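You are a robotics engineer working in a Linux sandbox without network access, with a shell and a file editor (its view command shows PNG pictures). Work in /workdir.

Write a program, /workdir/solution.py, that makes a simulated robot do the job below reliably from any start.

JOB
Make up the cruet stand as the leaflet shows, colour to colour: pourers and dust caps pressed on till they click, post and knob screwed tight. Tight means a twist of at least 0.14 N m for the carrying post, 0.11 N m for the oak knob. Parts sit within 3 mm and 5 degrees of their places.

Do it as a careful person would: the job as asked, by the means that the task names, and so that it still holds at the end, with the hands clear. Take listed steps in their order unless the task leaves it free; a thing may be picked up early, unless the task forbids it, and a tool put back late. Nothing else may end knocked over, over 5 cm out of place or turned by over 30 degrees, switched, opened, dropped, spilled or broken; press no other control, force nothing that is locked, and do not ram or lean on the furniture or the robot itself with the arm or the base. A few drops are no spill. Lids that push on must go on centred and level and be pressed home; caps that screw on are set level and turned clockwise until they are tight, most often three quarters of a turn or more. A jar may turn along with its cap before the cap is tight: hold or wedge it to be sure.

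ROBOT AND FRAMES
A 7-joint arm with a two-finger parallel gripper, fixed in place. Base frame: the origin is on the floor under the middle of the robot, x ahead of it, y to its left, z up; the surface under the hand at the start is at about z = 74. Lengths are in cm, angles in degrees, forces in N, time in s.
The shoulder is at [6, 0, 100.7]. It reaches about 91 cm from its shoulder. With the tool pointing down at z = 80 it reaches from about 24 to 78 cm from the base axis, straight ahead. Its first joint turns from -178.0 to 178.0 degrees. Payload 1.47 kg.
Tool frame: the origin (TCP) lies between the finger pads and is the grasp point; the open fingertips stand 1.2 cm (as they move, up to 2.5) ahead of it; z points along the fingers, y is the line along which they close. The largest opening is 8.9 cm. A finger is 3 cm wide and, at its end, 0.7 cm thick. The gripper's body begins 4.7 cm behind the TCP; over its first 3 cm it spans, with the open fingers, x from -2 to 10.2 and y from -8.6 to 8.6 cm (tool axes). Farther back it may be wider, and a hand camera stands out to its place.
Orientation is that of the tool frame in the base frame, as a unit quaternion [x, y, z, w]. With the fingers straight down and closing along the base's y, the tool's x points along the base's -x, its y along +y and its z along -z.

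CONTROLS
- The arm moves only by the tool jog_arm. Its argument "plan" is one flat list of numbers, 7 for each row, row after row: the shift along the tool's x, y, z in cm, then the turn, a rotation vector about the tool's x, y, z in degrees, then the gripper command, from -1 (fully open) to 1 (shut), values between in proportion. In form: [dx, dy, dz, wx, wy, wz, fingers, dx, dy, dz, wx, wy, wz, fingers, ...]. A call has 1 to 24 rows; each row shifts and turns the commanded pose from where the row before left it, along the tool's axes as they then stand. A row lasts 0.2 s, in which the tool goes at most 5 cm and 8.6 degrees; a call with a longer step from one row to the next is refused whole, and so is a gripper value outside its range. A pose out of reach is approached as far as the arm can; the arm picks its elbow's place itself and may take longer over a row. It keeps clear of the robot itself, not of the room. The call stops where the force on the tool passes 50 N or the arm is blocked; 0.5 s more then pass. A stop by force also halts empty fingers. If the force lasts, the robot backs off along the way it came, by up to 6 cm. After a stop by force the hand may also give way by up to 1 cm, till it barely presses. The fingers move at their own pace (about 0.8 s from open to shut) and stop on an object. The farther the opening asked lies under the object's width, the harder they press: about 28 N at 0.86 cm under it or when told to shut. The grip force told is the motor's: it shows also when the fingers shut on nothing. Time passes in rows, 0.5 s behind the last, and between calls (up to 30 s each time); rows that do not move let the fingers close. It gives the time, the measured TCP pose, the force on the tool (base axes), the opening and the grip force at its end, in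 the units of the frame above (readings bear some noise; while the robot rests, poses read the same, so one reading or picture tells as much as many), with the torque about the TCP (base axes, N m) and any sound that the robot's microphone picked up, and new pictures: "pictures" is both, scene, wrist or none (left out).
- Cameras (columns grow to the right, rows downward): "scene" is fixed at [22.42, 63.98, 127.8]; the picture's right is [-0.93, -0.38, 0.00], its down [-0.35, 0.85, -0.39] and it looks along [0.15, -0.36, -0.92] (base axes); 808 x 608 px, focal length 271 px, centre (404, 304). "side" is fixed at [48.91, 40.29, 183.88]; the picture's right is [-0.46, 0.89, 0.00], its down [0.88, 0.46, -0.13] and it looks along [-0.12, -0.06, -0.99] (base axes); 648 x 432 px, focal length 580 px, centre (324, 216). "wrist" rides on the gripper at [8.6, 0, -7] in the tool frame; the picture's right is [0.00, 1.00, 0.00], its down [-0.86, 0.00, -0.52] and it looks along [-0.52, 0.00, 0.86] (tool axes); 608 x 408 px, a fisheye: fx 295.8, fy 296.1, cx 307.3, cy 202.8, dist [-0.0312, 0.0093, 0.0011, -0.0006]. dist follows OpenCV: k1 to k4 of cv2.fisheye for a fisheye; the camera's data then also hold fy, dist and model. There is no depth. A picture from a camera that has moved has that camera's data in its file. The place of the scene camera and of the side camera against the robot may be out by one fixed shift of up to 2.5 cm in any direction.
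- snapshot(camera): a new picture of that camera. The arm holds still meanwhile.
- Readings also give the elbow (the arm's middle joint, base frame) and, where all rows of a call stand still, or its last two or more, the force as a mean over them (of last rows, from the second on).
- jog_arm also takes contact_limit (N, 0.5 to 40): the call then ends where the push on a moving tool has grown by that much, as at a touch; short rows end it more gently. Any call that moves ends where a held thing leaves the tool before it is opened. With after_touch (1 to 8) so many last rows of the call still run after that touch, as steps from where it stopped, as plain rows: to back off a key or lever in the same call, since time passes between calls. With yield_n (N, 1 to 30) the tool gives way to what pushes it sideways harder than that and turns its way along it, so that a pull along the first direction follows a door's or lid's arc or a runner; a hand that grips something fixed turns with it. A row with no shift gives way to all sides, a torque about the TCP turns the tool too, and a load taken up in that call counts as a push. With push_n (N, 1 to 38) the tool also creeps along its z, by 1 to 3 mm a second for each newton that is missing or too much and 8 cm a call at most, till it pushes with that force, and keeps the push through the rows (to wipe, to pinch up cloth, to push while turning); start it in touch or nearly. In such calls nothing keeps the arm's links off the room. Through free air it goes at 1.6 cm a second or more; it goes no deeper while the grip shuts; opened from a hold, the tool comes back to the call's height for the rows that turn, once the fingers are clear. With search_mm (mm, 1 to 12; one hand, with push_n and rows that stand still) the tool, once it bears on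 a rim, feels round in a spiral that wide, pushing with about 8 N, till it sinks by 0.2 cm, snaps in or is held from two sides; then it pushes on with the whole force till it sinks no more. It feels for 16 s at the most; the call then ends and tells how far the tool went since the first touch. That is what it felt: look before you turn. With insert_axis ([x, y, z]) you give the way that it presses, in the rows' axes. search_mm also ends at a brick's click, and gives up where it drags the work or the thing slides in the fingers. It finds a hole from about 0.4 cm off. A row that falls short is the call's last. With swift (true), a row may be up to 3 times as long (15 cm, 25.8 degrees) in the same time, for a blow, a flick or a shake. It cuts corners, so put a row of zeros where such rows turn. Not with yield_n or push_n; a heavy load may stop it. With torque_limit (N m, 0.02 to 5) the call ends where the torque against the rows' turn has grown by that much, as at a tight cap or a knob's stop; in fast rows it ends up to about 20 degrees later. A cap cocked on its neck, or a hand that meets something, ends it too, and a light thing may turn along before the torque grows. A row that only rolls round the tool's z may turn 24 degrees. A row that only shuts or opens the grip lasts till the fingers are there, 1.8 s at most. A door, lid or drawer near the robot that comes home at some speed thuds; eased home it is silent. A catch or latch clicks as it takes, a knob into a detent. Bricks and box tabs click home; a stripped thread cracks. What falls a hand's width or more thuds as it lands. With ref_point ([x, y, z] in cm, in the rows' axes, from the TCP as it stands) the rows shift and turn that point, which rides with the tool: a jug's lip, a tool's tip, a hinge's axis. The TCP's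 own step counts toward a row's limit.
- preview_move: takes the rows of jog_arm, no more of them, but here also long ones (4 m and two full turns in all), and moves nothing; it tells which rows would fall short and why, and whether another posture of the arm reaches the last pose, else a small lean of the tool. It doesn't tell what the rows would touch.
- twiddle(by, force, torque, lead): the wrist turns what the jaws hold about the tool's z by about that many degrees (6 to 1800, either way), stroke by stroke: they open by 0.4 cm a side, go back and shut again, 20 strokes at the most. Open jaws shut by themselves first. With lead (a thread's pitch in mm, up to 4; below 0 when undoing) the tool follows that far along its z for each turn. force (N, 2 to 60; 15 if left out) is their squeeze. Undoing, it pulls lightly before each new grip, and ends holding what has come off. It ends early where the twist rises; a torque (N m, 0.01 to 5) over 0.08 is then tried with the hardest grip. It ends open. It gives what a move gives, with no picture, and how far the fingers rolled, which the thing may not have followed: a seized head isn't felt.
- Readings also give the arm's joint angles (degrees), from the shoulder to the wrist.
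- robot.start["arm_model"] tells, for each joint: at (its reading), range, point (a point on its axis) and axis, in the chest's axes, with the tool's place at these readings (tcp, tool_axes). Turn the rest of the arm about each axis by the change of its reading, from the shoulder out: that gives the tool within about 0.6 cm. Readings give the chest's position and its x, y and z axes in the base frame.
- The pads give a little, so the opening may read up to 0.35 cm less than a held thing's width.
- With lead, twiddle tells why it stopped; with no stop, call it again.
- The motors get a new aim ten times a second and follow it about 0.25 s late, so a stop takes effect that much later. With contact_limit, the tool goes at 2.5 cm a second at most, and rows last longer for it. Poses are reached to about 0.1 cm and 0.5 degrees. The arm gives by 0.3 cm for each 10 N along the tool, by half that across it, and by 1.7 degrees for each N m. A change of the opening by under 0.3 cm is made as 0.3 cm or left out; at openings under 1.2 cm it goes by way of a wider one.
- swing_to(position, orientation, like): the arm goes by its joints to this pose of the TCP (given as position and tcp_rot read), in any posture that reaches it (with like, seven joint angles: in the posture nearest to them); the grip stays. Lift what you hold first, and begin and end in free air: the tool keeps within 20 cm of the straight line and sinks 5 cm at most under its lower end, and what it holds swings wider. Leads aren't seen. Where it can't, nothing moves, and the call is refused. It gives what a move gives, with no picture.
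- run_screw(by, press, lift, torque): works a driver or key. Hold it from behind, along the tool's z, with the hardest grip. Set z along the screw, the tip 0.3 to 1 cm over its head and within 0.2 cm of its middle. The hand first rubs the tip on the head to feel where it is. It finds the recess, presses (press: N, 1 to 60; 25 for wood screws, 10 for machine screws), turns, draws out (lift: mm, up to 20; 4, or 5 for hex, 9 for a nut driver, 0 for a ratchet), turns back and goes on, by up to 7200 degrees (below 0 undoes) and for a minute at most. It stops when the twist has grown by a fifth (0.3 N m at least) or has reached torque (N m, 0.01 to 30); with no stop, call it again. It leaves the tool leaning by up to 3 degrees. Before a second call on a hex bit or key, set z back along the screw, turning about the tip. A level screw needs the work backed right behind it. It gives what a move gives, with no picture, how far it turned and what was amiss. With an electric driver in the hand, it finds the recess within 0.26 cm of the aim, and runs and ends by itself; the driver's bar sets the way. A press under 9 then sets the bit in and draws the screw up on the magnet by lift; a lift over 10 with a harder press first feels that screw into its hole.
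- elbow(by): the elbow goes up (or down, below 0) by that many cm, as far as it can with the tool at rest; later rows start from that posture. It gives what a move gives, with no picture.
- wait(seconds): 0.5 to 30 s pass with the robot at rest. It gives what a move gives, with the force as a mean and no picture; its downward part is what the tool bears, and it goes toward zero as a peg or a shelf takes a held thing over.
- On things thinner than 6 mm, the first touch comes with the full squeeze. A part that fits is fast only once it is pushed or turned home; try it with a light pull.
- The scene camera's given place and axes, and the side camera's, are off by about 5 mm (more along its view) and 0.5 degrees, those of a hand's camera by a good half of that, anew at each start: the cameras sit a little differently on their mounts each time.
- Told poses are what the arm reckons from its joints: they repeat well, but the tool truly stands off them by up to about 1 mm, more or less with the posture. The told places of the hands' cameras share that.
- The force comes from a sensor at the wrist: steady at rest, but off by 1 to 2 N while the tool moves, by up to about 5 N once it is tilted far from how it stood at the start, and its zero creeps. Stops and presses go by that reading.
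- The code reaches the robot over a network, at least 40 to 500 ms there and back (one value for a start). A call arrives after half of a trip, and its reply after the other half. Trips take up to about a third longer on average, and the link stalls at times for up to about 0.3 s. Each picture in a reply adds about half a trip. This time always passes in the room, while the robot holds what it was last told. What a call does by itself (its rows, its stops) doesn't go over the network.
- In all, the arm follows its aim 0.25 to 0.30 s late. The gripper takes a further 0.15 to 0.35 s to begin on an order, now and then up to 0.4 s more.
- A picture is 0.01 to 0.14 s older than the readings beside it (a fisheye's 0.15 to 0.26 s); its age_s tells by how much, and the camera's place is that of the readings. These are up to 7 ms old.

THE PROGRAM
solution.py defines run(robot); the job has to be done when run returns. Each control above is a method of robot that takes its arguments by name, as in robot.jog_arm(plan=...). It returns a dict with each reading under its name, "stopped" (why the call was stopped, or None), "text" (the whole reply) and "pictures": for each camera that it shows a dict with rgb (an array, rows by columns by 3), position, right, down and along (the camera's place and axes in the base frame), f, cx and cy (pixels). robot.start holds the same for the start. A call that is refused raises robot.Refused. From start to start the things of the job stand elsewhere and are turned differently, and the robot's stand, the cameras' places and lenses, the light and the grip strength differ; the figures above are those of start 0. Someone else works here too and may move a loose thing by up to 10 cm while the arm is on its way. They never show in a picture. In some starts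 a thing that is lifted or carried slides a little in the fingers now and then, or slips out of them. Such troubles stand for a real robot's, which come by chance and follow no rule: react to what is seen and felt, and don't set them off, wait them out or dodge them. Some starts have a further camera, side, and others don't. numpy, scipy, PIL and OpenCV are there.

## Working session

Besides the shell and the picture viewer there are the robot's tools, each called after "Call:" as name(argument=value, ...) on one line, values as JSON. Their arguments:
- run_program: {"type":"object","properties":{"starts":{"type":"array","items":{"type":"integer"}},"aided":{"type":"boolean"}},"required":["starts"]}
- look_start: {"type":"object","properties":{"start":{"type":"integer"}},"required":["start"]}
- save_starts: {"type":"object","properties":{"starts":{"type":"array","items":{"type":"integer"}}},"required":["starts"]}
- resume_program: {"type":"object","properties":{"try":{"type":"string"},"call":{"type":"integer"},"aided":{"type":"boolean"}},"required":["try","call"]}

Start 0 reads:
time: 0.0
position: [44.66, 12.26, 100.6]
tcp_rot: [0.0, 1.0, 0.0, 0.0]
ft_force: [0.0, 0.0, 0.0]
torque: [0.0, 0.0, 0.0]
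width: 8.88
gripper_force: 0.0
joint angles: [96.7, -38.9, -62.7, 122.5, -34.6, 79.9, -132.8]
elbow: [12.61, -15.91, 125.0]
chest position: [0.02, -0.01, 100.71]
chest axes: [[1.0, 0.0002, 0.0], [-0.0002, 1.0, 0.0], [0.0, 0.0, 1.0]]
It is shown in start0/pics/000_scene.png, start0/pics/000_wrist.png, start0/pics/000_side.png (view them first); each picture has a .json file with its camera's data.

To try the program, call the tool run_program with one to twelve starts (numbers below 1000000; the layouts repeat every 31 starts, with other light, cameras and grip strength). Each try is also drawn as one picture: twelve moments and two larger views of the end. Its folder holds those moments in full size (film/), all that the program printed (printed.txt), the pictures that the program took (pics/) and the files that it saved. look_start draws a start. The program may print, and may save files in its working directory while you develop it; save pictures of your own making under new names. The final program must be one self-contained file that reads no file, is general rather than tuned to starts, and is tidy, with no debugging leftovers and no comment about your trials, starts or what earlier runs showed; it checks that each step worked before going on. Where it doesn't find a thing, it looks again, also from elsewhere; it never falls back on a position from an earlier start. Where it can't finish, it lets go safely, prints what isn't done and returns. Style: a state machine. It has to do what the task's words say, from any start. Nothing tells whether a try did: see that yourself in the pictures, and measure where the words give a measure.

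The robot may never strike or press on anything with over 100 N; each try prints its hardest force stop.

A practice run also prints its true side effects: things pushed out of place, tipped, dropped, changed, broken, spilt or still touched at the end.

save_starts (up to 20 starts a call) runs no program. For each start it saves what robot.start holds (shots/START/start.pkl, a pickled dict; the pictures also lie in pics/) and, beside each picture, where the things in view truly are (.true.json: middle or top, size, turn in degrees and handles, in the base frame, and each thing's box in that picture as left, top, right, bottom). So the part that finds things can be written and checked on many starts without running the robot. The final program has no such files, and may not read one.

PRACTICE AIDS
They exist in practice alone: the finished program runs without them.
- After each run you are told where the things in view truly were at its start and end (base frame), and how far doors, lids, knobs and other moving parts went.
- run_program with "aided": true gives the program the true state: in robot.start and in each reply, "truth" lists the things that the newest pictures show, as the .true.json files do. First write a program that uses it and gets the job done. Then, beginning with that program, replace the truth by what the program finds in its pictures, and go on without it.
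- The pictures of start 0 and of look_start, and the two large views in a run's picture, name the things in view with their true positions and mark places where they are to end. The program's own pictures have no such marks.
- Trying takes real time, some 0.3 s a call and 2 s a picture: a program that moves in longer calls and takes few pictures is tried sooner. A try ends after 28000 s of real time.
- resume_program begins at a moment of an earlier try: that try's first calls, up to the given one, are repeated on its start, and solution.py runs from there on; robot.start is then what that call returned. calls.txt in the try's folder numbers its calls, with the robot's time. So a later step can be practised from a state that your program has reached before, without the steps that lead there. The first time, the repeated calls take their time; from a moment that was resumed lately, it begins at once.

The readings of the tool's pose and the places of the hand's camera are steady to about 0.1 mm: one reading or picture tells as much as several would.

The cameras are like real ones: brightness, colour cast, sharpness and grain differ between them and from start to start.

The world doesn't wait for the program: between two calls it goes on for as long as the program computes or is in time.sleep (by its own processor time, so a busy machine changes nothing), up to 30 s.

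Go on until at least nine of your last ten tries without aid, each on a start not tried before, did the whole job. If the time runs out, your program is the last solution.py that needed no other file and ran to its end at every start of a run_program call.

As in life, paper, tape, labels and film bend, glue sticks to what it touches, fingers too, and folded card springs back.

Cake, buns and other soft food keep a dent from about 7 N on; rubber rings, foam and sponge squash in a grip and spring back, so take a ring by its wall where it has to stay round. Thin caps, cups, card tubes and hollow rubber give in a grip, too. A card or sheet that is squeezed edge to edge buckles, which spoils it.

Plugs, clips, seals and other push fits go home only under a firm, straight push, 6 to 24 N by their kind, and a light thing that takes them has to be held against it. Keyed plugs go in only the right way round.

```bash
cd /workdir; ls -laR . | head -50; cat start0/pics/*.json; nproc; free -g; python3 -c "import cv2, scipy, numpy; print(cv2.__version__, scipy.__version__, numpy.__version__)"; python3 --version
```

```text
.:
total 16
drwxr-xr-x  4 agent agent 4096 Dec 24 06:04 .
drwxr-xr-x 22 root  root  4096 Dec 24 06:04 ..
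drwxr-xr-x  2 agent agent 4096 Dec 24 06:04 pics
drwxr-xr-x  3 agent agent 4096 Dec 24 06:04 start0

./pics:
total 8
drwxr-xr-x 2 agent agent 4096 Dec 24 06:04 .
drwxr-xr-x 4 agent agent 4096 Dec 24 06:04 ..

./start0:
total 12
drwxr-xr-x 3 agent agent 4096 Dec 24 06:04 .
drwxr-xr-x 4 agent agent 4096 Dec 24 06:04 ..
drwxr-xr-x 2 agent agent 4096 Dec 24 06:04 pics

./start0/pics:
total 1540
drwxr-xr-x 2 agent agent   4096 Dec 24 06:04 .
drwxr-xr-x 3 agent agent   4096 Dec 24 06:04 ..
-rw-r--r-- 1 agent agent    196 Jan  1  1970 000_scene.json
-rw-r--r-- 1 agent agent 800366 Jan  1  1970 000_scene.png
-rw-r--r-- 1 agent agent    195 Jan  1  1970 000_side.json
-rw-r--r-- 1 agent agent 400150 Jan  1  1970 000_side.png
-rw-r--r-- 1 agent agent    270 Jan  1  1970 000_wrist.json
-rw-r--r-- 1 agent agent 351673 Jan  1  1970 000_wrist.png
{"position": [22.42, 63.98, 127.8], "right": [-0.9257, -0.3784, 0.0], "down": [-0.3486, 0.8528, -0.3888], "along": [0.1471, -0.3599, -0.9213], "f": 270.8, "cx": 404.0, "cy": 304.0, "age_s": 0.124}{"position": [48.91, 40.29, 183.88], "right": [-0.4613, 0.8873, 0.0], "down": [0.8793, 0.4571, -0.1336], "along": [-0.1186, -0.0616, -0.991], "f": 580.4, "cx": 324.0, "cy": 216.0, "age_s": 0.115}{"position": [35.99, 12.16, 107.68], "right": [0.0004, 1.0, 0.0017], "down": [0.8559, -0.0013, 0.5171], "along": [0.5171, 0.0013, -0.8559], "f": 295.8, "cx": 307.3, "cy": 202.8, "fy": 296.1, "dist": [-0.0312, 0.0093, 0.0011, -0.0006], "model": "fisheye", "age_s": 0.227}2
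               total        used        free      shared  buff/cache   available
Mem:               3           0           3           0           0           3
Swap:              0           0           0
4.12.0 1.16.1 2.3.5
Python 3.13.15
```

View /workdir/start0/pics/000_scene.png

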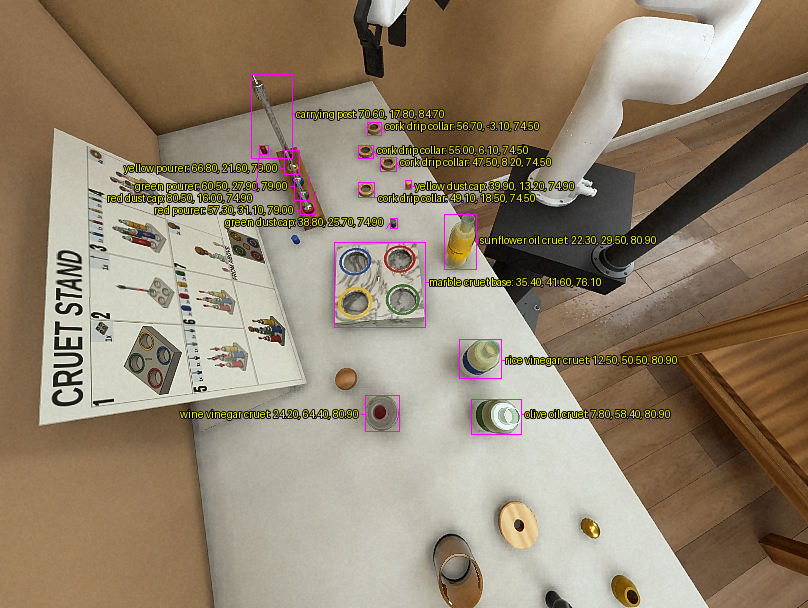

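View /workdir/start0/pics/000_wrist.png

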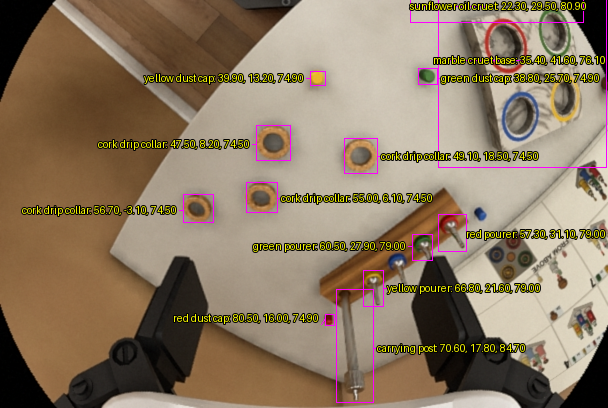

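View /workdir/start0/pics/000_side.png

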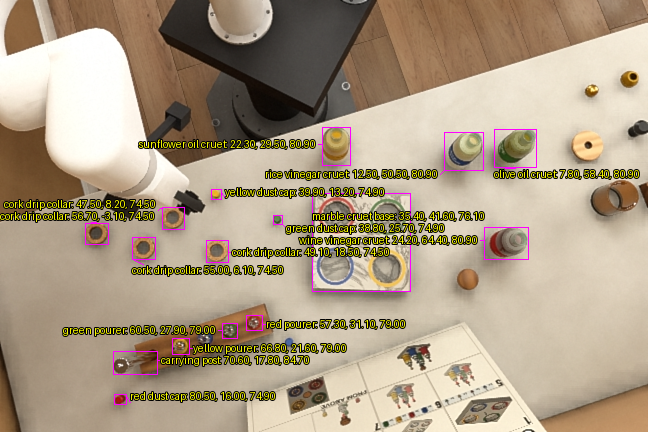

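Call:
save_starts(starts=[0,1,2,3,4,5,6,7,8,9,10,11,12,13,14,15,16,17,18,19])

```text
shots/0: start.pkl, pics/000_scene.true.json, pics/000_wrist.true.json, pics/000_side.true.json
shots/1: start.pkl, pics/000_scene.true.json, pics/000_wrist.true.json, pics/000_side.true.json
shots/2: start.pkl, pics/000_scene.true.json, pics/000_wrist.true.json, pics/000_side.true.json
shots/3: start.pkl, pics/000_scene.true.json, pics/000_wrist.true.json, pics/000_side.true.json
shots/4: start.pkl, pics/000_scene.true.json, pics/000_wrist.true.json, pics/000_side.true.json
shots/5: start.pkl, pics/000_scene.true.json, pics/000_wrist.true.json, pics/000_side.true.json
shots/6: start.pkl, pics/000_scene.true.json, pics/000_wrist.true.json, pics/000_side.true.json
shots/7: start.pkl, pics/000_scene.true.json, pics/000_wrist.true.json, pics/000_side.true.json
shots/8: start.pkl, pics/000_scene.true.json, pics/000_wrist.true.json, pics/000_side.true.json
shots/9: start.pkl, pics/000_scene.true.json, pics/000_wrist.true.json, pics/000_side.true.json
shots/10: start.pkl, pics/000_scene.true.json, pics/000_wrist.true.json, pics/000_side.true.json
shots/11: start.pkl, pics/000_scene.true.json, pics/000_wrist.true.json, pics/000_side.true.json
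shots/12: start.pkl, pics/000_scene.true.json, pics/000_wrist.true.json, pics/000_side.true.json
shots/13: start.pkl, pics/000_scene.true.json, pics/000_wrist.true.json, pics/000_side.true.json
shots/14: start.pkl, pics/000_scene.true.json, pics/000_wrist.true.json, pics/000_side.true.json
shots/15: start.pkl, pics/000_scene.true.json, pics/000_wrist.true.json, pics/000_side.true.json
shots/16: start.pkl, pics/000_scene.true.json, pics/000_wrist.true.json, pics/000_side.true.json
shots/17: start.pkl, pics/000_scene.true.json, pics/000_wrist.true.json, pics/000_side.true.json
shots/18: start.pkl, pics/000_scene.true.json, pics/000_wrist.true.json, pics/000_side.true.json
shots/19: start.pkl, pics/000_scene.true.json, pics/000_wrist.true.json, pics/000_side.true.json
```

Call:
save_starts(starts=[20,21,22,23,24,25,26,27,28,29,30])

```text
shots/20: start.pkl, pics/000_scene.true.json, pics/000_wrist.true.json, pics/000_side.true.json
shots/21: start.pkl, pics/000_scene.true.json, pics/000_wrist.true.json, pics/000_side.true.json
shots/22: start.pkl, pics/000_scene.true.json, pics/000_wrist.true.json, pics/000_side.true.json
shots/23: start.pkl, pics/000_scene.true.json, pics/000_wrist.true.json, pics/000_side.true.json
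shots/24: start.pkl, pics/000_scene.true.json, pics/000_wrist.true.json, pics/000_side.true.json
shots/25: start.pkl, pics/000_scene.true.json, pics/000_wrist.true.json, pics/000_side.true.json
shots/26: start.pkl, pics/000_scene.true.json, pics/000_wrist.true.json, pics/000_side.true.json
shots/27: start.pkl, pics/000_scene.true.json, pics/000_wrist.true.json, pics/000_side.true.json
shots/28: start.pkl, pics/000_scene.true.json, pics/000_wrist.true.json, pics/000_side.true.json
shots/29: start.pkl, pics/000_scene.true.json, pics/000_wrist.true.json, pics/000_side.true.json
shots/30: start.pkl, pics/000_scene.true.json, pics/000_wrist.true.json, pics/000_side.true.json
```

```bash
cd /workdir; ls -R shots/0; cat shots/0/pics/*.true.json; python3 -c "
import pickle
s=pickle.load(open('shots/0/start.pkl','rb'))
for k,v in s.items():
    if k!='pictures': print(k, v)
for k,v in s['pictures'].items():
    print(k,{a:(b if a!='rgb' else b.shape) for a,b in v.items()})
"
```

```text
shots/0:
pics
start.pkl

shots/0/pics:
000_scene.json
000_scene.png
000_scene.true.json
000_side.json
000_side.png
000_side.true.json
000_wrist.json
000_wrist.png
000_wrist.true.json
{"time_s": 0.0, "things": [{"name": "marble cruet base", "centre": [35.4, 41.6, 76.1], "size": [17.4, 17.4, 4.2], "yaw": 26.0, "tilt": 0, "foot_top_z": [74.0, 78.2], "box": [334, 242, 425, 327]}, {"name": "olive oil cruet", "centre": [7.8, 58.4, 80.9], "size": [4.8, 4.8, 13.8], "yaw": -162.0, "tilt": 0, "foot_top_z": [74.0, 87.8], "box": [471, 399, 521, 434]}, {"name": "cork drip collar", "centre": [56.7, -3.1, 74.5], "size": [4.0, 4.0, 1.1], "yaw": -57.0, "tilt": 0, "foot_top_z": [74.0, 75.1], "box": [367, 122, 381, 135]}, {"name": "sunflower oil cruet", "centre": [22.3, 29.5, 80.9], "size": [4.8, 4.8, 13.8], "yaw":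 -19.0, "tilt": 0, "foot_top_z": [74.0, 87.8], "box": [444, 214, 476, 269]}, {"name": "cork drip collar", "centre": [55.0, 6.1, 74.5], "size": [4.0, 4.0, 1.1], "yaw": -150.0, "tilt": 0, "foot_top_z": [74.0, 75.1], "box": [358, 145, 373, 158]}, {"name": "wine vinegar cruet", "centre": [24.2, 64.4, 80.9], "size": [4.8, 4.8, 13.8], "yaw": 113.0, "tilt": 0, "foot_top_z": [74.0, 87.8], "box": [365, 395, 399, 431]}, {"name": "cork drip collar", "centre": [47.5, 8.2, 74.5], "size": [4.0, 4.0, 1.1], "yaw": -54.0, "tilt": 0, "foot_top_z": [74.0, 75.1], "box": [380, 157, 396, 171]}, {"name": "rice vinegar cruet", "centre": [12.5, 50.5, 80.9], "size": [4.8, 4.8, 13.8], "yaw": 54.0, "tilt": 0, "foot_top_z": [74.0, 87.8], "box": [459, 339, 501, 378]}, {"name": "cork drip collar", "centre": [49.1, 18.5, 74.5], "size": [4.0, 4.0, 1.1], "yaw": -105.0, "tilt": 0, "foot_top_z": [74.0, 75.1], "box": [358, 182, 374, 197]}, {"name": "carrying post", "centre": [70.6, 17.8, 84.7], "size": [2.4, 2.4, 20.4], "yaw": -135.0, "tilt": 0, "foot_top_z": [74.5, 94.9], "box": [251, 74, 292, 158]}, {"name": "green pourer", "centre": [60.5, 27.9, 79.0], "size": [2.6, 2.6, 7.2], "yaw": -45.0, "tilt": 0, "foot_top_z": [75.4, 82.6], "box": [294, 177, 309, 200]}, {"name": "green dust cap", "centre": [38.8, 25.7, 74.9], "size": [1.5, 1.5, 1.8], "yaw": 132.0, "tilt": 0, "foot_top_z": [74.0, 75.8], "box": [390, 218, 397, 228]}, {"name": "yellow pourer", "centre": [66.8, 21.6, 79.0], "size": [2.6, 2.6, 7.2], "yaw": -45.0, "tilt": 0, "foot_top_z": [75.4, 82.6], "box": [284, 150, 299, 174]}, {"name": "yellow dust cap", "centre": [39.9, 13.2, 74.9], "size": [1.5, 1.5, 1.8], "yaw": 151.0, "tilt": 0, "foot_top_z": [74.0, 75.8], "box": [405, 180, 411, 189]}, {"name": "red pourer", "centre": [57.3, 31.1, 79.0], "size":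 [2.6, 2.6, 7.2], "yaw": -45.0, "tilt": 0, "foot_top_z": [75.4, 82.6], "box": [300, 191, 315, 214]}, {"name": "red dust cap", "centre": [80.5, 16.0, 74.9], "size": [1.5, 1.5, 1.8], "yaw": 84.0, "tilt": 0, "foot_top_z": [74.0, 75.8], "box": [259, 145, 268, 154]}]}{"time_s": 0.0, "things": [{"name": "marble cruet base", "centre": [35.4, 41.6, 76.1], "size": [17.4, 17.4, 4.2], "yaw": 26.0, "tilt": 0, "foot_top_z": [74.0, 78.2], "box": [312, 193, 410, 291]}, {"name": "olive oil cruet", "centre": [7.8, 58.4, 80.9], "size": [4.8, 4.8, 13.8], "yaw": -162.0, "tilt": 0, "foot_top_z": [74.0, 87.8], "box": [494, 129, 536, 167]}, {"name": "cork drip collar", "centre": [56.7, -3.1, 74.5], "size": [4.0, 4.0, 1.1], "yaw": -57.0, "tilt": 0, "foot_top_z": [74.0, 75.1], "box": [85, 223, 108, 244]}, {"name": "sunflower oil cruet", "centre": [22.3, 29.5, 80.9], "size": [4.8, 4.8, 13.8], "yaw": -19.0, "tilt": 0, "foot_top_z": [74.0, 87.8], "box": [322, 127, 350, 165]}, {"name": "cork drip collar", "centre": [55.0, 6.1, 74.5], "size": [4.0, 4.0, 1.1], "yaw": -150.0, "tilt": 0, "foot_top_z": [74.0, 75.1], "box": [132, 237, 155, 259]}, {"name": "wine vinegar cruet", "centre": [24.2, 64.4, 80.9], "size": [4.8, 4.8, 13.8], "yaw": 113.0, "tilt": 0, "foot_top_z": [74.0, 87.8], "box": [484, 227, 528, 259]}, {"name": "cork drip collar", "centre": [47.5, 8.2, 74.5], "size": [4.0, 4.0, 1.1], "yaw": -54.0, "tilt": 0, "foot_top_z": [74.0, 75.1], "box": [162, 207, 184, 229]}, {"name": "rice vinegar cruet", "centre": [12.5, 50.5, 80.9], "size": [4.8, 4.8, 13.8], "yaw": 54.0, "tilt": 0, "foot_top_z": [74.0, 87.8], "box": [444, 132, 483, 170]}, {"name": "cork drip collar", "centre": [49.1, 18.5, 74.5], "size": [4.0, 4.0, 1.1], "yaw": -105.0, "tilt": 0, "foot_top_z": [74.0, 75.1], "box": [206, 240, 228, 262]},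 {"name": "carrying post", "centre": [70.6, 17.8, 84.7], "size": [2.4, 2.4, 20.4], "yaw": -135.0, "tilt": 0, "foot_top_z": [74.5, 94.9], "box": [113, 351, 157, 374]}, {"name": "green pourer", "centre": [60.5, 27.9, 79.0], "size": [2.6, 2.6, 7.2], "yaw": -45.0, "tilt": 0, "foot_top_z": [75.4, 82.6], "box": [222, 323, 237, 338]}, {"name": "green dust cap", "centre": [38.8, 25.7, 74.9], "size": [1.5, 1.5, 1.8], "yaw": 132.0, "tilt": 0, "foot_top_z": [74.0, 75.8], "box": [273, 215, 282, 224]}, {"name": "yellow pourer", "centre": [66.8, 21.6, 79.0], "size": [2.6, 2.6, 7.2], "yaw": -45.0, "tilt": 0, "foot_top_z": [75.4, 82.6], "box": [172, 338, 189, 354]}, {"name": "yellow dust cap", "centre": [39.9, 13.2, 74.9], "size": [1.5, 1.5, 1.8], "yaw": 151.0, "tilt": 0, "foot_top_z": [74.0, 75.8], "box": [211, 189, 221, 199]}, {"name": "red pourer", "centre": [57.3, 31.1, 79.0], "size": [2.6, 2.6, 7.2], "yaw": -45.0, "tilt": 0, "foot_top_z": [75.4, 82.6], "box": [246, 315, 262, 330]}, {"name": "red dust cap", "centre": [80.5, 16.0, 74.9], "size": [1.5, 1.5, 1.8], "yaw": 84.0, "tilt": 0, "foot_top_z": [74.0, 75.8], "box": [114, 394, 126, 404]}]}{"time_s": 0.0, "things": [{"name": "marble cruet base", "centre": [35.4, 41.6, 76.1], "size": [17.4, 17.4, 4.2], "yaw": 26.0, "tilt": 0, "foot_top_z": [74.0, 78.2], "box": [438, -49, 606, 167]}, {"name": "olive oil cruet", "centre": [7.8, 58.4, 80.9], "size": [4.8, 4.8, 13.8], "yaw": -162.0, "tilt": 0, "foot_top_z": [74.0, 87.8]}, {"name": "cork drip collar", "centre": [56.7, -3.1, 74.5], "size": [4.0, 4.0, 1.1], "yaw": -57.0, "tilt": 0, "foot_top_z": [74.0, 75.1], "box": [183, 194, 213, 222]}, {"name": "sunflower oil cruet", "centre": [22.3, 29.5, 80.9], "size": [4.8, 4.8, 13.8], "yaw": -19.0, "tilt": 0, "foot_top_z": [74.0, 87.8], "box": [410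, -114, 583, 22]}, {"name": "cork drip collar", "centre": [55.0, 6.1, 74.5], "size": [4.0, 4.0, 1.1], "yaw": -150.0, "tilt": 0, "foot_top_z": [74.0, 75.1], "box": [246, 182, 277, 212]}, {"name": "wine vinegar cruet", "centre": [24.2, 64.4, 80.9], "size": [4.8, 4.8, 13.8], "yaw": 113.0, "tilt": 0, "foot_top_z": [74.0, 87.8]}, {"name": "cork drip collar", "centre": [47.5, 8.2, 74.5], "size": [4.0, 4.0, 1.1], "yaw": -54.0, "tilt": 0, "foot_top_z": [74.0, 75.1], "box": [256, 125, 290, 160]}, {"name": "rice vinegar cruet", "centre": [12.5, 50.5, 80.9], "size": [4.8, 4.8, 13.8], "yaw": 54.0, "tilt": 0, "foot_top_z": [74.0, 87.8]}, {"name": "cork drip collar", "centre": [49.1, 18.5, 74.5], "size": [4.0, 4.0, 1.1], "yaw": -105.0, "tilt": 0, "foot_top_z": [74.0, 75.1], "box": [344, 138, 377, 173]}, {"name": "carrying post", "centre": [70.6, 17.8, 84.7], "size": [2.4, 2.4, 20.4], "yaw": -135.0, "tilt": 0, "foot_top_z": [74.5, 94.9], "box": [336, 289, 373, 402]}, {"name": "green pourer", "centre": [60.5, 27.9, 79.0], "size": [2.6, 2.6, 7.2], "yaw": -45.0, "tilt": 0, "foot_top_z": [75.4, 82.6], "box": [412, 234, 432, 260]}, {"name": "green dust cap", "centre": [38.8, 25.7, 74.9], "size": [1.5, 1.5, 1.8], "yaw": 132.0, "tilt": 0, "foot_top_z": [74.0, 75.8], "box": [418, 68, 437, 84]}, {"name": "yellow pourer", "centre": [66.8, 21.6, 79.0], "size": [2.6, 2.6, 7.2], "yaw": -45.0, "tilt": 0, "foot_top_z": [75.4, 82.6], "box": [363, 270, 383, 306]}, {"name": "yellow dust cap", "centre": [39.9, 13.2, 74.9], "size": [1.5, 1.5, 1.8], "yaw": 151.0, "tilt": 0, "foot_top_z": [74.0, 75.8], "box": [310, 71, 325, 85]}, {"name": "red pourer", "centre": [57.3, 31.1, 79.0], "size": [2.6, 2.6, 7.2], "yaw": -45.0, "tilt": 0, "foot_top_z": [75.4, 82.6], "box": [438, 214, 466, 251]}, {"name": "red dust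 cap", "centre": [80.5, 16.0, 74.9], "size": [1.5, 1.5, 1.8], "yaw": 84.0, "tilt": 0, "foot_top_z": [74.0, 75.8], "box": [325, 314, 334, 325]}]}stopped None
text time: 0.0
position: [44.66, 12.26, 100.6]
tcp_rot: [0.0, 1.0, 0.0, 0.0]
ft_force: [0.0, 0.0, 0.0]
torque: [0.0, 0.0, 0.0]
width: 8.88
gripper_force: 0.0
joint angles: [96.7, -38.9, -62.7, 122.5, -34.6, 79.9, -132.8]
elbow: [12.61, -15.91, 125.0]
chest position: [0.02, -0.01, 100.71]
chest axes: [[1.0, 0.0002, 0.0], [-0.0002, 1.0, 0.0], [0.0, 0.0, 1.0]]
time 0.0
position [44.66, 12.26, 100.6]
tcp_rot [0.0, 1.0, 0.0, 0.0]
ft_force [0.0, 0.0, 0.0]
torque [0.0, 0.0, 0.0]
width 8.88
gripper_force 0.0
joint angles [96.7, -38.9, -62.7, 122.5, -34.6, 79.9, -132.8]
elbow [12.61, -15.91, 125.0]
chest position [0.02, -0.01, 100.71]
chest axes [[1.0, 0.0002, 0.0], [-0.0002, 1.0, 0.0], [0.0, 0.0, 1.0]]
arm_model {'at': [96.72, -38.91, -62.71, 122.55, -34.55, 79.86, -132.81], 'range': [[-175.0, 175.0], [-116.0, 118.0], [-175.0, 175.0], [-3.0, 181.0], [-175.0, 175.0], [-95.0, 178.0], [-175.0, 175.0]], 'point': [[6.0, 0.0, 0.0], [6.0, 0.0, 0.0], [8.15, -18.28, 22.8], [12.57, -15.87, 24.31], [39.48, 6.69, 24.57], [39.48, 6.69, 24.57], [44.65, 12.26, 14.87]], 'axis': [[0.0, 0.0, 1.0], [-0.9931, -0.117, 0.0], [0.0735, -0.6238, 0.7782], [-0.5362, 0.6332, 0.5582], [0.6693, 0.7219, -0.1759], [-0.7333, 0.6799, -0.0002], [0.0002, 0.0, -1.0]], 'slides': [False, False, False, False, False, False, False], 'tcp': [44.65, 12.26, -0.11], 'tool_axes': [[-1.0, 0.0004, -0.0002], [0.0004, 1.0, 0.0], [0.0002, 0.0, -1.0]]}
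scene {'position': array([ 22.42,  63.98, 127.8 ]), 'right': array([-0.9257, -0.3784,  0.    ]), 'down': array([-0.3486,  0.8528, -0.3888]), 'along': array([ 0.1471, -0.3599, -0.9213]), 'f': 270.8, 'cx': 404.0, 'cy': 304.0, 'age_s': 0.124, 'rgb': (608, 808, 3)}
wrist {'position': array([ 35.99,  12.16, 107.68]), 'right': array([4.0e-04, 1.0e+00, 1.7e-03]), 'down': array([ 0.8559, -0.0013,  0.5171]), 'along': array([ 0.5171,  0.0013, -0.8559]), 'f': 295.8, 'cx': 307.3, 'cy': 202.8, 'fy': 296.1, 'dist': array([-0.0312,  0.0093,  0.0011, -0.0006]), 'model': 'fisheye', 'age_s': 0.227, 'rgb': (408, 608, 3)}
side {'position': array([ 48.91,  40.29, 183.88]), 'right': array([-0.4613,  0.8873,  0.    ]), 'down': array([ 0.8793,  0.4571, -0.1336]), 'along': array([-0.1186, -0.0616, -0.991 ]), 'f': 580.4, 'cx': 324.0, 'cy': 216.0, 'age_s': 0.115, 'rgb': (432, 648, 3)}
```

```bash
cd /workdir; mkdir -p tmp; cat > tools.py <<'E'
import pickle, json, glob, numpy as np, cv2
from PIL import Image
def load(s):
    return pickle.load(open(f'/workdir/shots/{s}/start.pkl','rb'))
def truth(s):
    out=[]
    for f in glob.glob(f'/workdir/shots/{s}/pics/*.true.json'):
        for t in json.load(open(f))['things']:
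            if not any(t['name']==o['name'] and t['centre']==o['centre'] for o in out): out.append(t)
    return out
def save(name,img): Image.fromarray(np.ascontiguousarray(img)).save('/workdir/tmp/'+name)
def sheet(imgs,cols,size=None):
    if size is None: size=(max(i.shape[1] for i in imgs),max(i.shape[0] for i in imgs))
    rows=(len(imgs)+cols-1)//cols
    S=np.zeros((rows*size[1],cols*size[0],3),np.uint8)
    for k,i in enumerate(imgs):
        f=min(size[0]/i.shape[1],size[1]/i.shape[0])
        j=cv2.resize(i,(int(i.shape[1]*f),int(i.shape[0]*f)),interpolation=cv2.INTER_AREA if f<1 else cv2.INTER_CUBIC)
        S[(k//cols)*size[1]:(k//cols)*size[1]+j.shape[0],(k%cols)*size[0]:(k%cols)*size[0]+j.shape[1]]=j
    return S
E
python3 -c "
from tools import *
s=load(0)
im=s['pictures']['scene']['rgb']
c=im[110:440,20:320]
c=np.rot90(c,-1)
save('a.png',cv2.resize(np.ascontiguousarray(c),None,fx=4,fy=4,interpolation=cv2.INTER_CUBIC))
save('b.png',sheet([load(i)['pictures']['scene']['rgb'] for i in range(12)],4,(500,376)))
for i in range(31):
    s=load(i)
    print(i,s['position'],s['tcp_rot'],s['chest position'],{k:(v['rgb'].shape[:2],v['f'],list(map(float,v['position']))) for k,v in s['pictures'].items()})
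"
```

```text
0 [44.66, 12.26, 100.6] [0.0, 1.0, 0.0, 0.0] [0.02, -0.01, 100.71] {'scene': ((608, 808), 270.8, [22.42, 63.98, 127.8]), 'wrist': ((408, 608), 295.8, [35.99, 12.16, 107.68]), 'side': ((432, 648), 580.4, [48.91, 40.29, 183.88])}
1 [-4.76, 52.98, 106.66] [0.0, 1.0, 0.0, 0.0] [-0.01, -0.0, 100.7] {'scene': ((608, 808), 331.4, [21.6, 50.16, 143.61]), 'wrist': ((408, 608), 295.8, [-13.5, 53.07, 113.76]), 'side': ((432, 648), 464.2, [35.4, 51.28, 175.44])}
2 [40.98, 33.37, 107.76] [0.0, 1.0, 0.0, 0.0] [0.0, 0.01, 100.68] {'scene': ((608, 808), 293.3, [22.06, 64.35, 143.65]), 'wrist': ((408, 608), 295.8, [32.27, 33.41, 114.83]), 'side': ((432, 648), 593.5, [2.6, 22.13, 172.68])}
3 [41.5, 20.53, 103.4] [0.0, 1.0, 0.0, 0.0] [0.0, -0.0, 100.7] {'scene': ((608, 808), 305.2, [5.72, 48.35, 128.21]), 'wrist': ((408, 608), 295.8, [32.8, 20.48, 110.48]), 'side': ((432, 648), 511.1, [58.09, -24.0, 173.27])}
4 [47.9, 8.49, 104.55] [0.0, 1.0, 0.0, 0.0] [0.02, -0.01, 100.69] {'scene': ((608, 808), 343.4, [6.4, 49.67, 143.96]), 'wrist': ((408, 608), 295.8, [39.19, 8.55, 111.65]), 'side': ((432, 648), 525.5, [9.56, 13.36, 180.75])}
5 [28.5, 43.16, 105.05] [0.001, 1.0, 0.001, 0.0] [0.0, 0.01, 100.71] {'scene': ((608, 808), 334.4, [21.33, 63.89, 127.89]), 'wrist': ((408, 608), 295.8, [19.77, 43.18, 112.14]), 'side': ((432, 648), 549.6, [9.28, 31.46, 181.87])}
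6 [41.7, 21.27, 103.44] [0.001, 1.0, 0.0, 0.0] [-0.01, 0.01, 100.69] {'scene': ((608, 808), 317.6, [39.18, 49.31, 143.78]), 'wrist': ((408, 608), 295.8, [32.96, 21.28, 110.53]), 'side': ((432, 648), 529.0, [24.46, 6.92, 179.93])}
7 [22.68, -27.77, 105.43] [0.001, 1.0, 0.001, -0.001] [0.0, -0.0, 100.67] {'scene': ((608, 808), 382.7, [40.33, 62.87, 144.56]), 'wrist': ((408, 608), 295.8, [14.02, -27.83, 112.54]), 'side': ((432, 648), 472.9, [24.48, 10.86, 180.24])}
8 [41.88, 17.13, 108.93] [0.0, 1.0, 0.0, 0.0] [0.01, -0.0, 100.71] {'scene': ((608, 808), 308.9, [5.48, 63.56, 144.01]), 'wrist': ((408, 608), 295.8, [33.19, 17.03, 115.96]), 'side': ((432, 648), 593.5, [16.0, 19.57, 176.08])}
9 [8.5, 44.39, 100.3] [0.0, 1.0, 0.001, 0.0] [-0.01, 0.01, 100.72] {'scene': ((608, 808), 324.5, [38.98, 64.86, 143.77]), 'wrist': ((408, 608), 295.8, [-0.01, 44.41, 107.39]), 'side': ((432, 648), 483.3, [-61.74, 12.0, 149.1])}
10 [46.43, 7.56, 105.22] [0.0, 1.0, 0.0, 0.0] [0.01, 0.0, 100.69] {'scene': ((608, 808), 327.0, [6.33, 49.7, 143.92]), 'wrist': ((408, 608), 295.8, [37.75, 7.62, 112.29]), 'side': ((432, 648), 555.9, [21.07, 16.39, 177.42])}
11 [31.56, -20.78, 99.37] [0.0, 1.0, 0.0, 0.0] [-0.0, -0.0, 100.68] {'scene': ((608, 808), 327.1, [23.71, 48.71, 128.54]), 'wrist': ((408, 608), 295.8, [23.03, -20.73, 106.49]), 'side': ((432, 648), 521.5, [23.27, -3.36, 180.75])}
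12 [45.68, -7.52, 107.91] [0.0, 1.0, 0.0, 0.0] [0.01, 0.01, 100.71] {'scene': ((608, 808), 270.9, [23.92, 64.54, 144.37]), 'wrist': ((408, 608), 295.8, [37.06, -7.62, 115.01]), 'side': ((432, 648), 428.3, [14.75, 45.7, 175.13])}
13 [40.49, 34.75, 102.86] [0.0, 1.0, 0.0, 0.0] [0.0, -0.02, 100.7] {'scene': ((608, 808), 313.4, [22.39, 64.6, 143.63]), 'wrist': ((408, 608), 295.8, [31.91, 34.66, 109.94]), 'side': ((432, 648), 554.5, [44.59, 71.78, 161.65])}
14 [19.41, 30.25, 104.71] [0.0, 1.0, 0.0, 0.0] [-0.01, -0.01, 100.69] {'scene': ((608, 808), 329.4, [39.6, 63.75, 143.89]), 'wrist': ((408, 608), 295.8, [10.72, 30.2, 111.78]), 'side': ((432, 648), 593.5, [5.36, 29.64, 185.05])}
15 [34.38, 39.21, 104.45] [0.0, 1.0, 0.0, 0.0] [-0.02, -0.01, 100.71] {'scene': ((608, 808), 270.8, [6.48, 50.5, 128.04]), 'wrist': ((408, 608), 295.8, [25.8, 39.12, 111.54]), 'side': ((432, 648), 455.2, [31.3, 62.85, 173.61])}
16 [23.77, -29.94, 109.23] [0.003, 1.0, 0.002, 0.001] [0.0, 0.01, 100.71] {'scene': ((608, 808), 306.4, [23.67, 63.39, 144.77]), 'wrist': ((408, 608), 295.8, [15.03, -30.0, 116.32]), 'side': ((432, 648), 593.5, [20.69, -0.14, 181.11])}
17 [-7.85, 41.66, 103.81] [-0.001, 1.0, 0.001, 0.0] [-0.0, -0.01, 100.7] {'scene': ((608, 808), 283.8, [5.3, 63.58, 127.97]), 'wrist': ((408, 608), 295.8, [-16.41, 41.56, 110.9]), 'side': ((432, 648), 593.5, [-16.2, 11.2, 217.96])}
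18 [-1.54, 35.75, 102.59] [0.0, 1.0, 0.0, 0.0] [0.0, -0.02, 100.68] {'scene': ((608, 808), 365.8, [39.06, 49.22, 143.85]), 'wrist': ((408, 608), 295.8, [-10.16, 35.89, 109.67]), 'side': ((432, 648), 456.2, [11.08, 44.12, 177.49])}
19 [24.81, -25.56, 109.79] [0.0, 1.0, -0.001, 0.001] [-0.01, -0.0, 100.7] {'scene': ((608, 808), 306.4, [5.9, 62.86, 144.77]), 'wrist': ((408, 608), 295.8, [16.16, -25.49, 116.85]), 'side': ((432, 648), 593.5, [12.27, 8.11, 179.05])}
20 [48.26, 1.53, 108.57] [0.001, 1.0, 0.0, 0.0] [0.0, 0.0, 100.69] {'scene': ((608, 808), 270.8, [22.24, 63.74, 143.88]), 'wrist': ((408, 608), 295.8, [39.69, 1.63, 115.69]), 'side': ((432, 648), 515.7, [-0.38, 33.36, 177.78])}
21 [13.26, 41.32, 106.79] [0.0, 1.0, 0.0, 0.0] [0.01, -0.0, 100.71] {'scene': ((608, 808), 270.8, [5.26, 63.45, 144.05]), 'wrist': ((408, 608), 295.8, [4.66, 41.4, 113.89]), 'side': ((432, 648), 593.5, [34.42, 7.37, 209.81])}
22 [25.79, 33.43, 103.12] [-0.001, 1.0, -0.001, 0.001] [-0.01, -0.02, 100.69] {'scene': ((608, 808), 270.8, [21.62, 49.59, 127.63]), 'wrist': ((408, 608), 295.8, [17.22, 33.35, 110.23]), 'side': ((432, 648), 541.0, [9.24, 20.62, 175.26])}
23 [42.37, 32.47, 100.62] [0.0, 1.0, 0.0, 0.0] [0.0, 0.0, 100.7] {'scene': ((608, 808), 365.7, [23.17, -47.85, 144.96]), 'wrist': ((408, 608), 295.8, [33.8, 32.42, 107.69]), 'side': ((432, 648), 453.8, [57.92, -15.04, 161.8])}
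24 [41.67, 18.66, 103.09] [0.002, 1.0, 0.001, -0.001] [0.02, -0.01, 100.7] {'scene': ((608, 808), 391.4, [39.48, 49.4, 143.69]), 'wrist': ((408, 608), 295.8, [33.07, 18.75, 110.16]), 'side': ((432, 648), 468.7, [29.92, 14.46, 182.76])}
25 [-10.04, 41.02, 99.09] [0.0, 1.0, 0.0, 0.0] [-0.0, 0.0, 100.7] {'scene': ((608, 808), 270.8, [21.55, 64.17, 127.73]), 'wrist': ((408, 608), 295.8, [-18.65, 41.11, 106.15]), 'side': ((432, 648), 421.8, [21.32, 30.29, 183.39])}
26 [9.58, 52.36, 106.68] [0.0, 1.0, 0.0, 0.0] [-0.01, 0.0, 100.71] {'scene': ((608, 808), 305.8, [21.61, 64.04, 127.77]), 'wrist': ((408, 608), 295.8, [1.03, 52.42, 113.8]), 'side': ((432, 648), 388.7, [0.09, 42.72, 180.79])}
27 [47.12, -22.88, 105.84] [0.0, 1.0, 0.0, 0.001] [-0.01, -0.01, 100.69] {'scene': ((608, 808), 293.4, [23.06, 48.41, 128.31]), 'wrist': ((408, 608), 295.8, [38.59, -22.86, 112.89]), 'side': ((432, 648), 381.0, [42.64, 13.42, 181.28])}
28 [42.52, 24.04, 102.17] [0.0, 1.0, 0.0, 0.0] [0.01, -0.01, 100.7] {'scene': ((608, 808), 374.1, [6.42, 48.73, 128.3]), 'wrist': ((408, 608), 295.8, [33.85, 24.0, 109.23]), 'side': ((432, 648), 355.8, [24.25, -27.23, 177.84])}
29 [23.17, -35.98, 105.76] [0.0, 1.0, 0.0, 0.001] [0.0, 0.01, 100.7] {'scene': ((608, 808), 317.4, [21.95, 48.27, 144.15]), 'wrist': ((408, 608), 295.8, [14.46, -36.04, 112.81]), 'side': ((432, 648), 557.5, [7.88, 21.46, 180.98])}
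30 [45.91, -6.09, 102.71] [-0.001, 1.0, 0.0, 0.0] [-0.01, -0.01, 100.69] {'scene': ((608, 808), 318.0, [6.85, 64.45, 128.32]), 'wrist': ((408, 608), 295.8, [37.22, -5.96, 109.81]), 'side': ((432, 648), 525.0, [36.89, 21.65, 182.76])}
```

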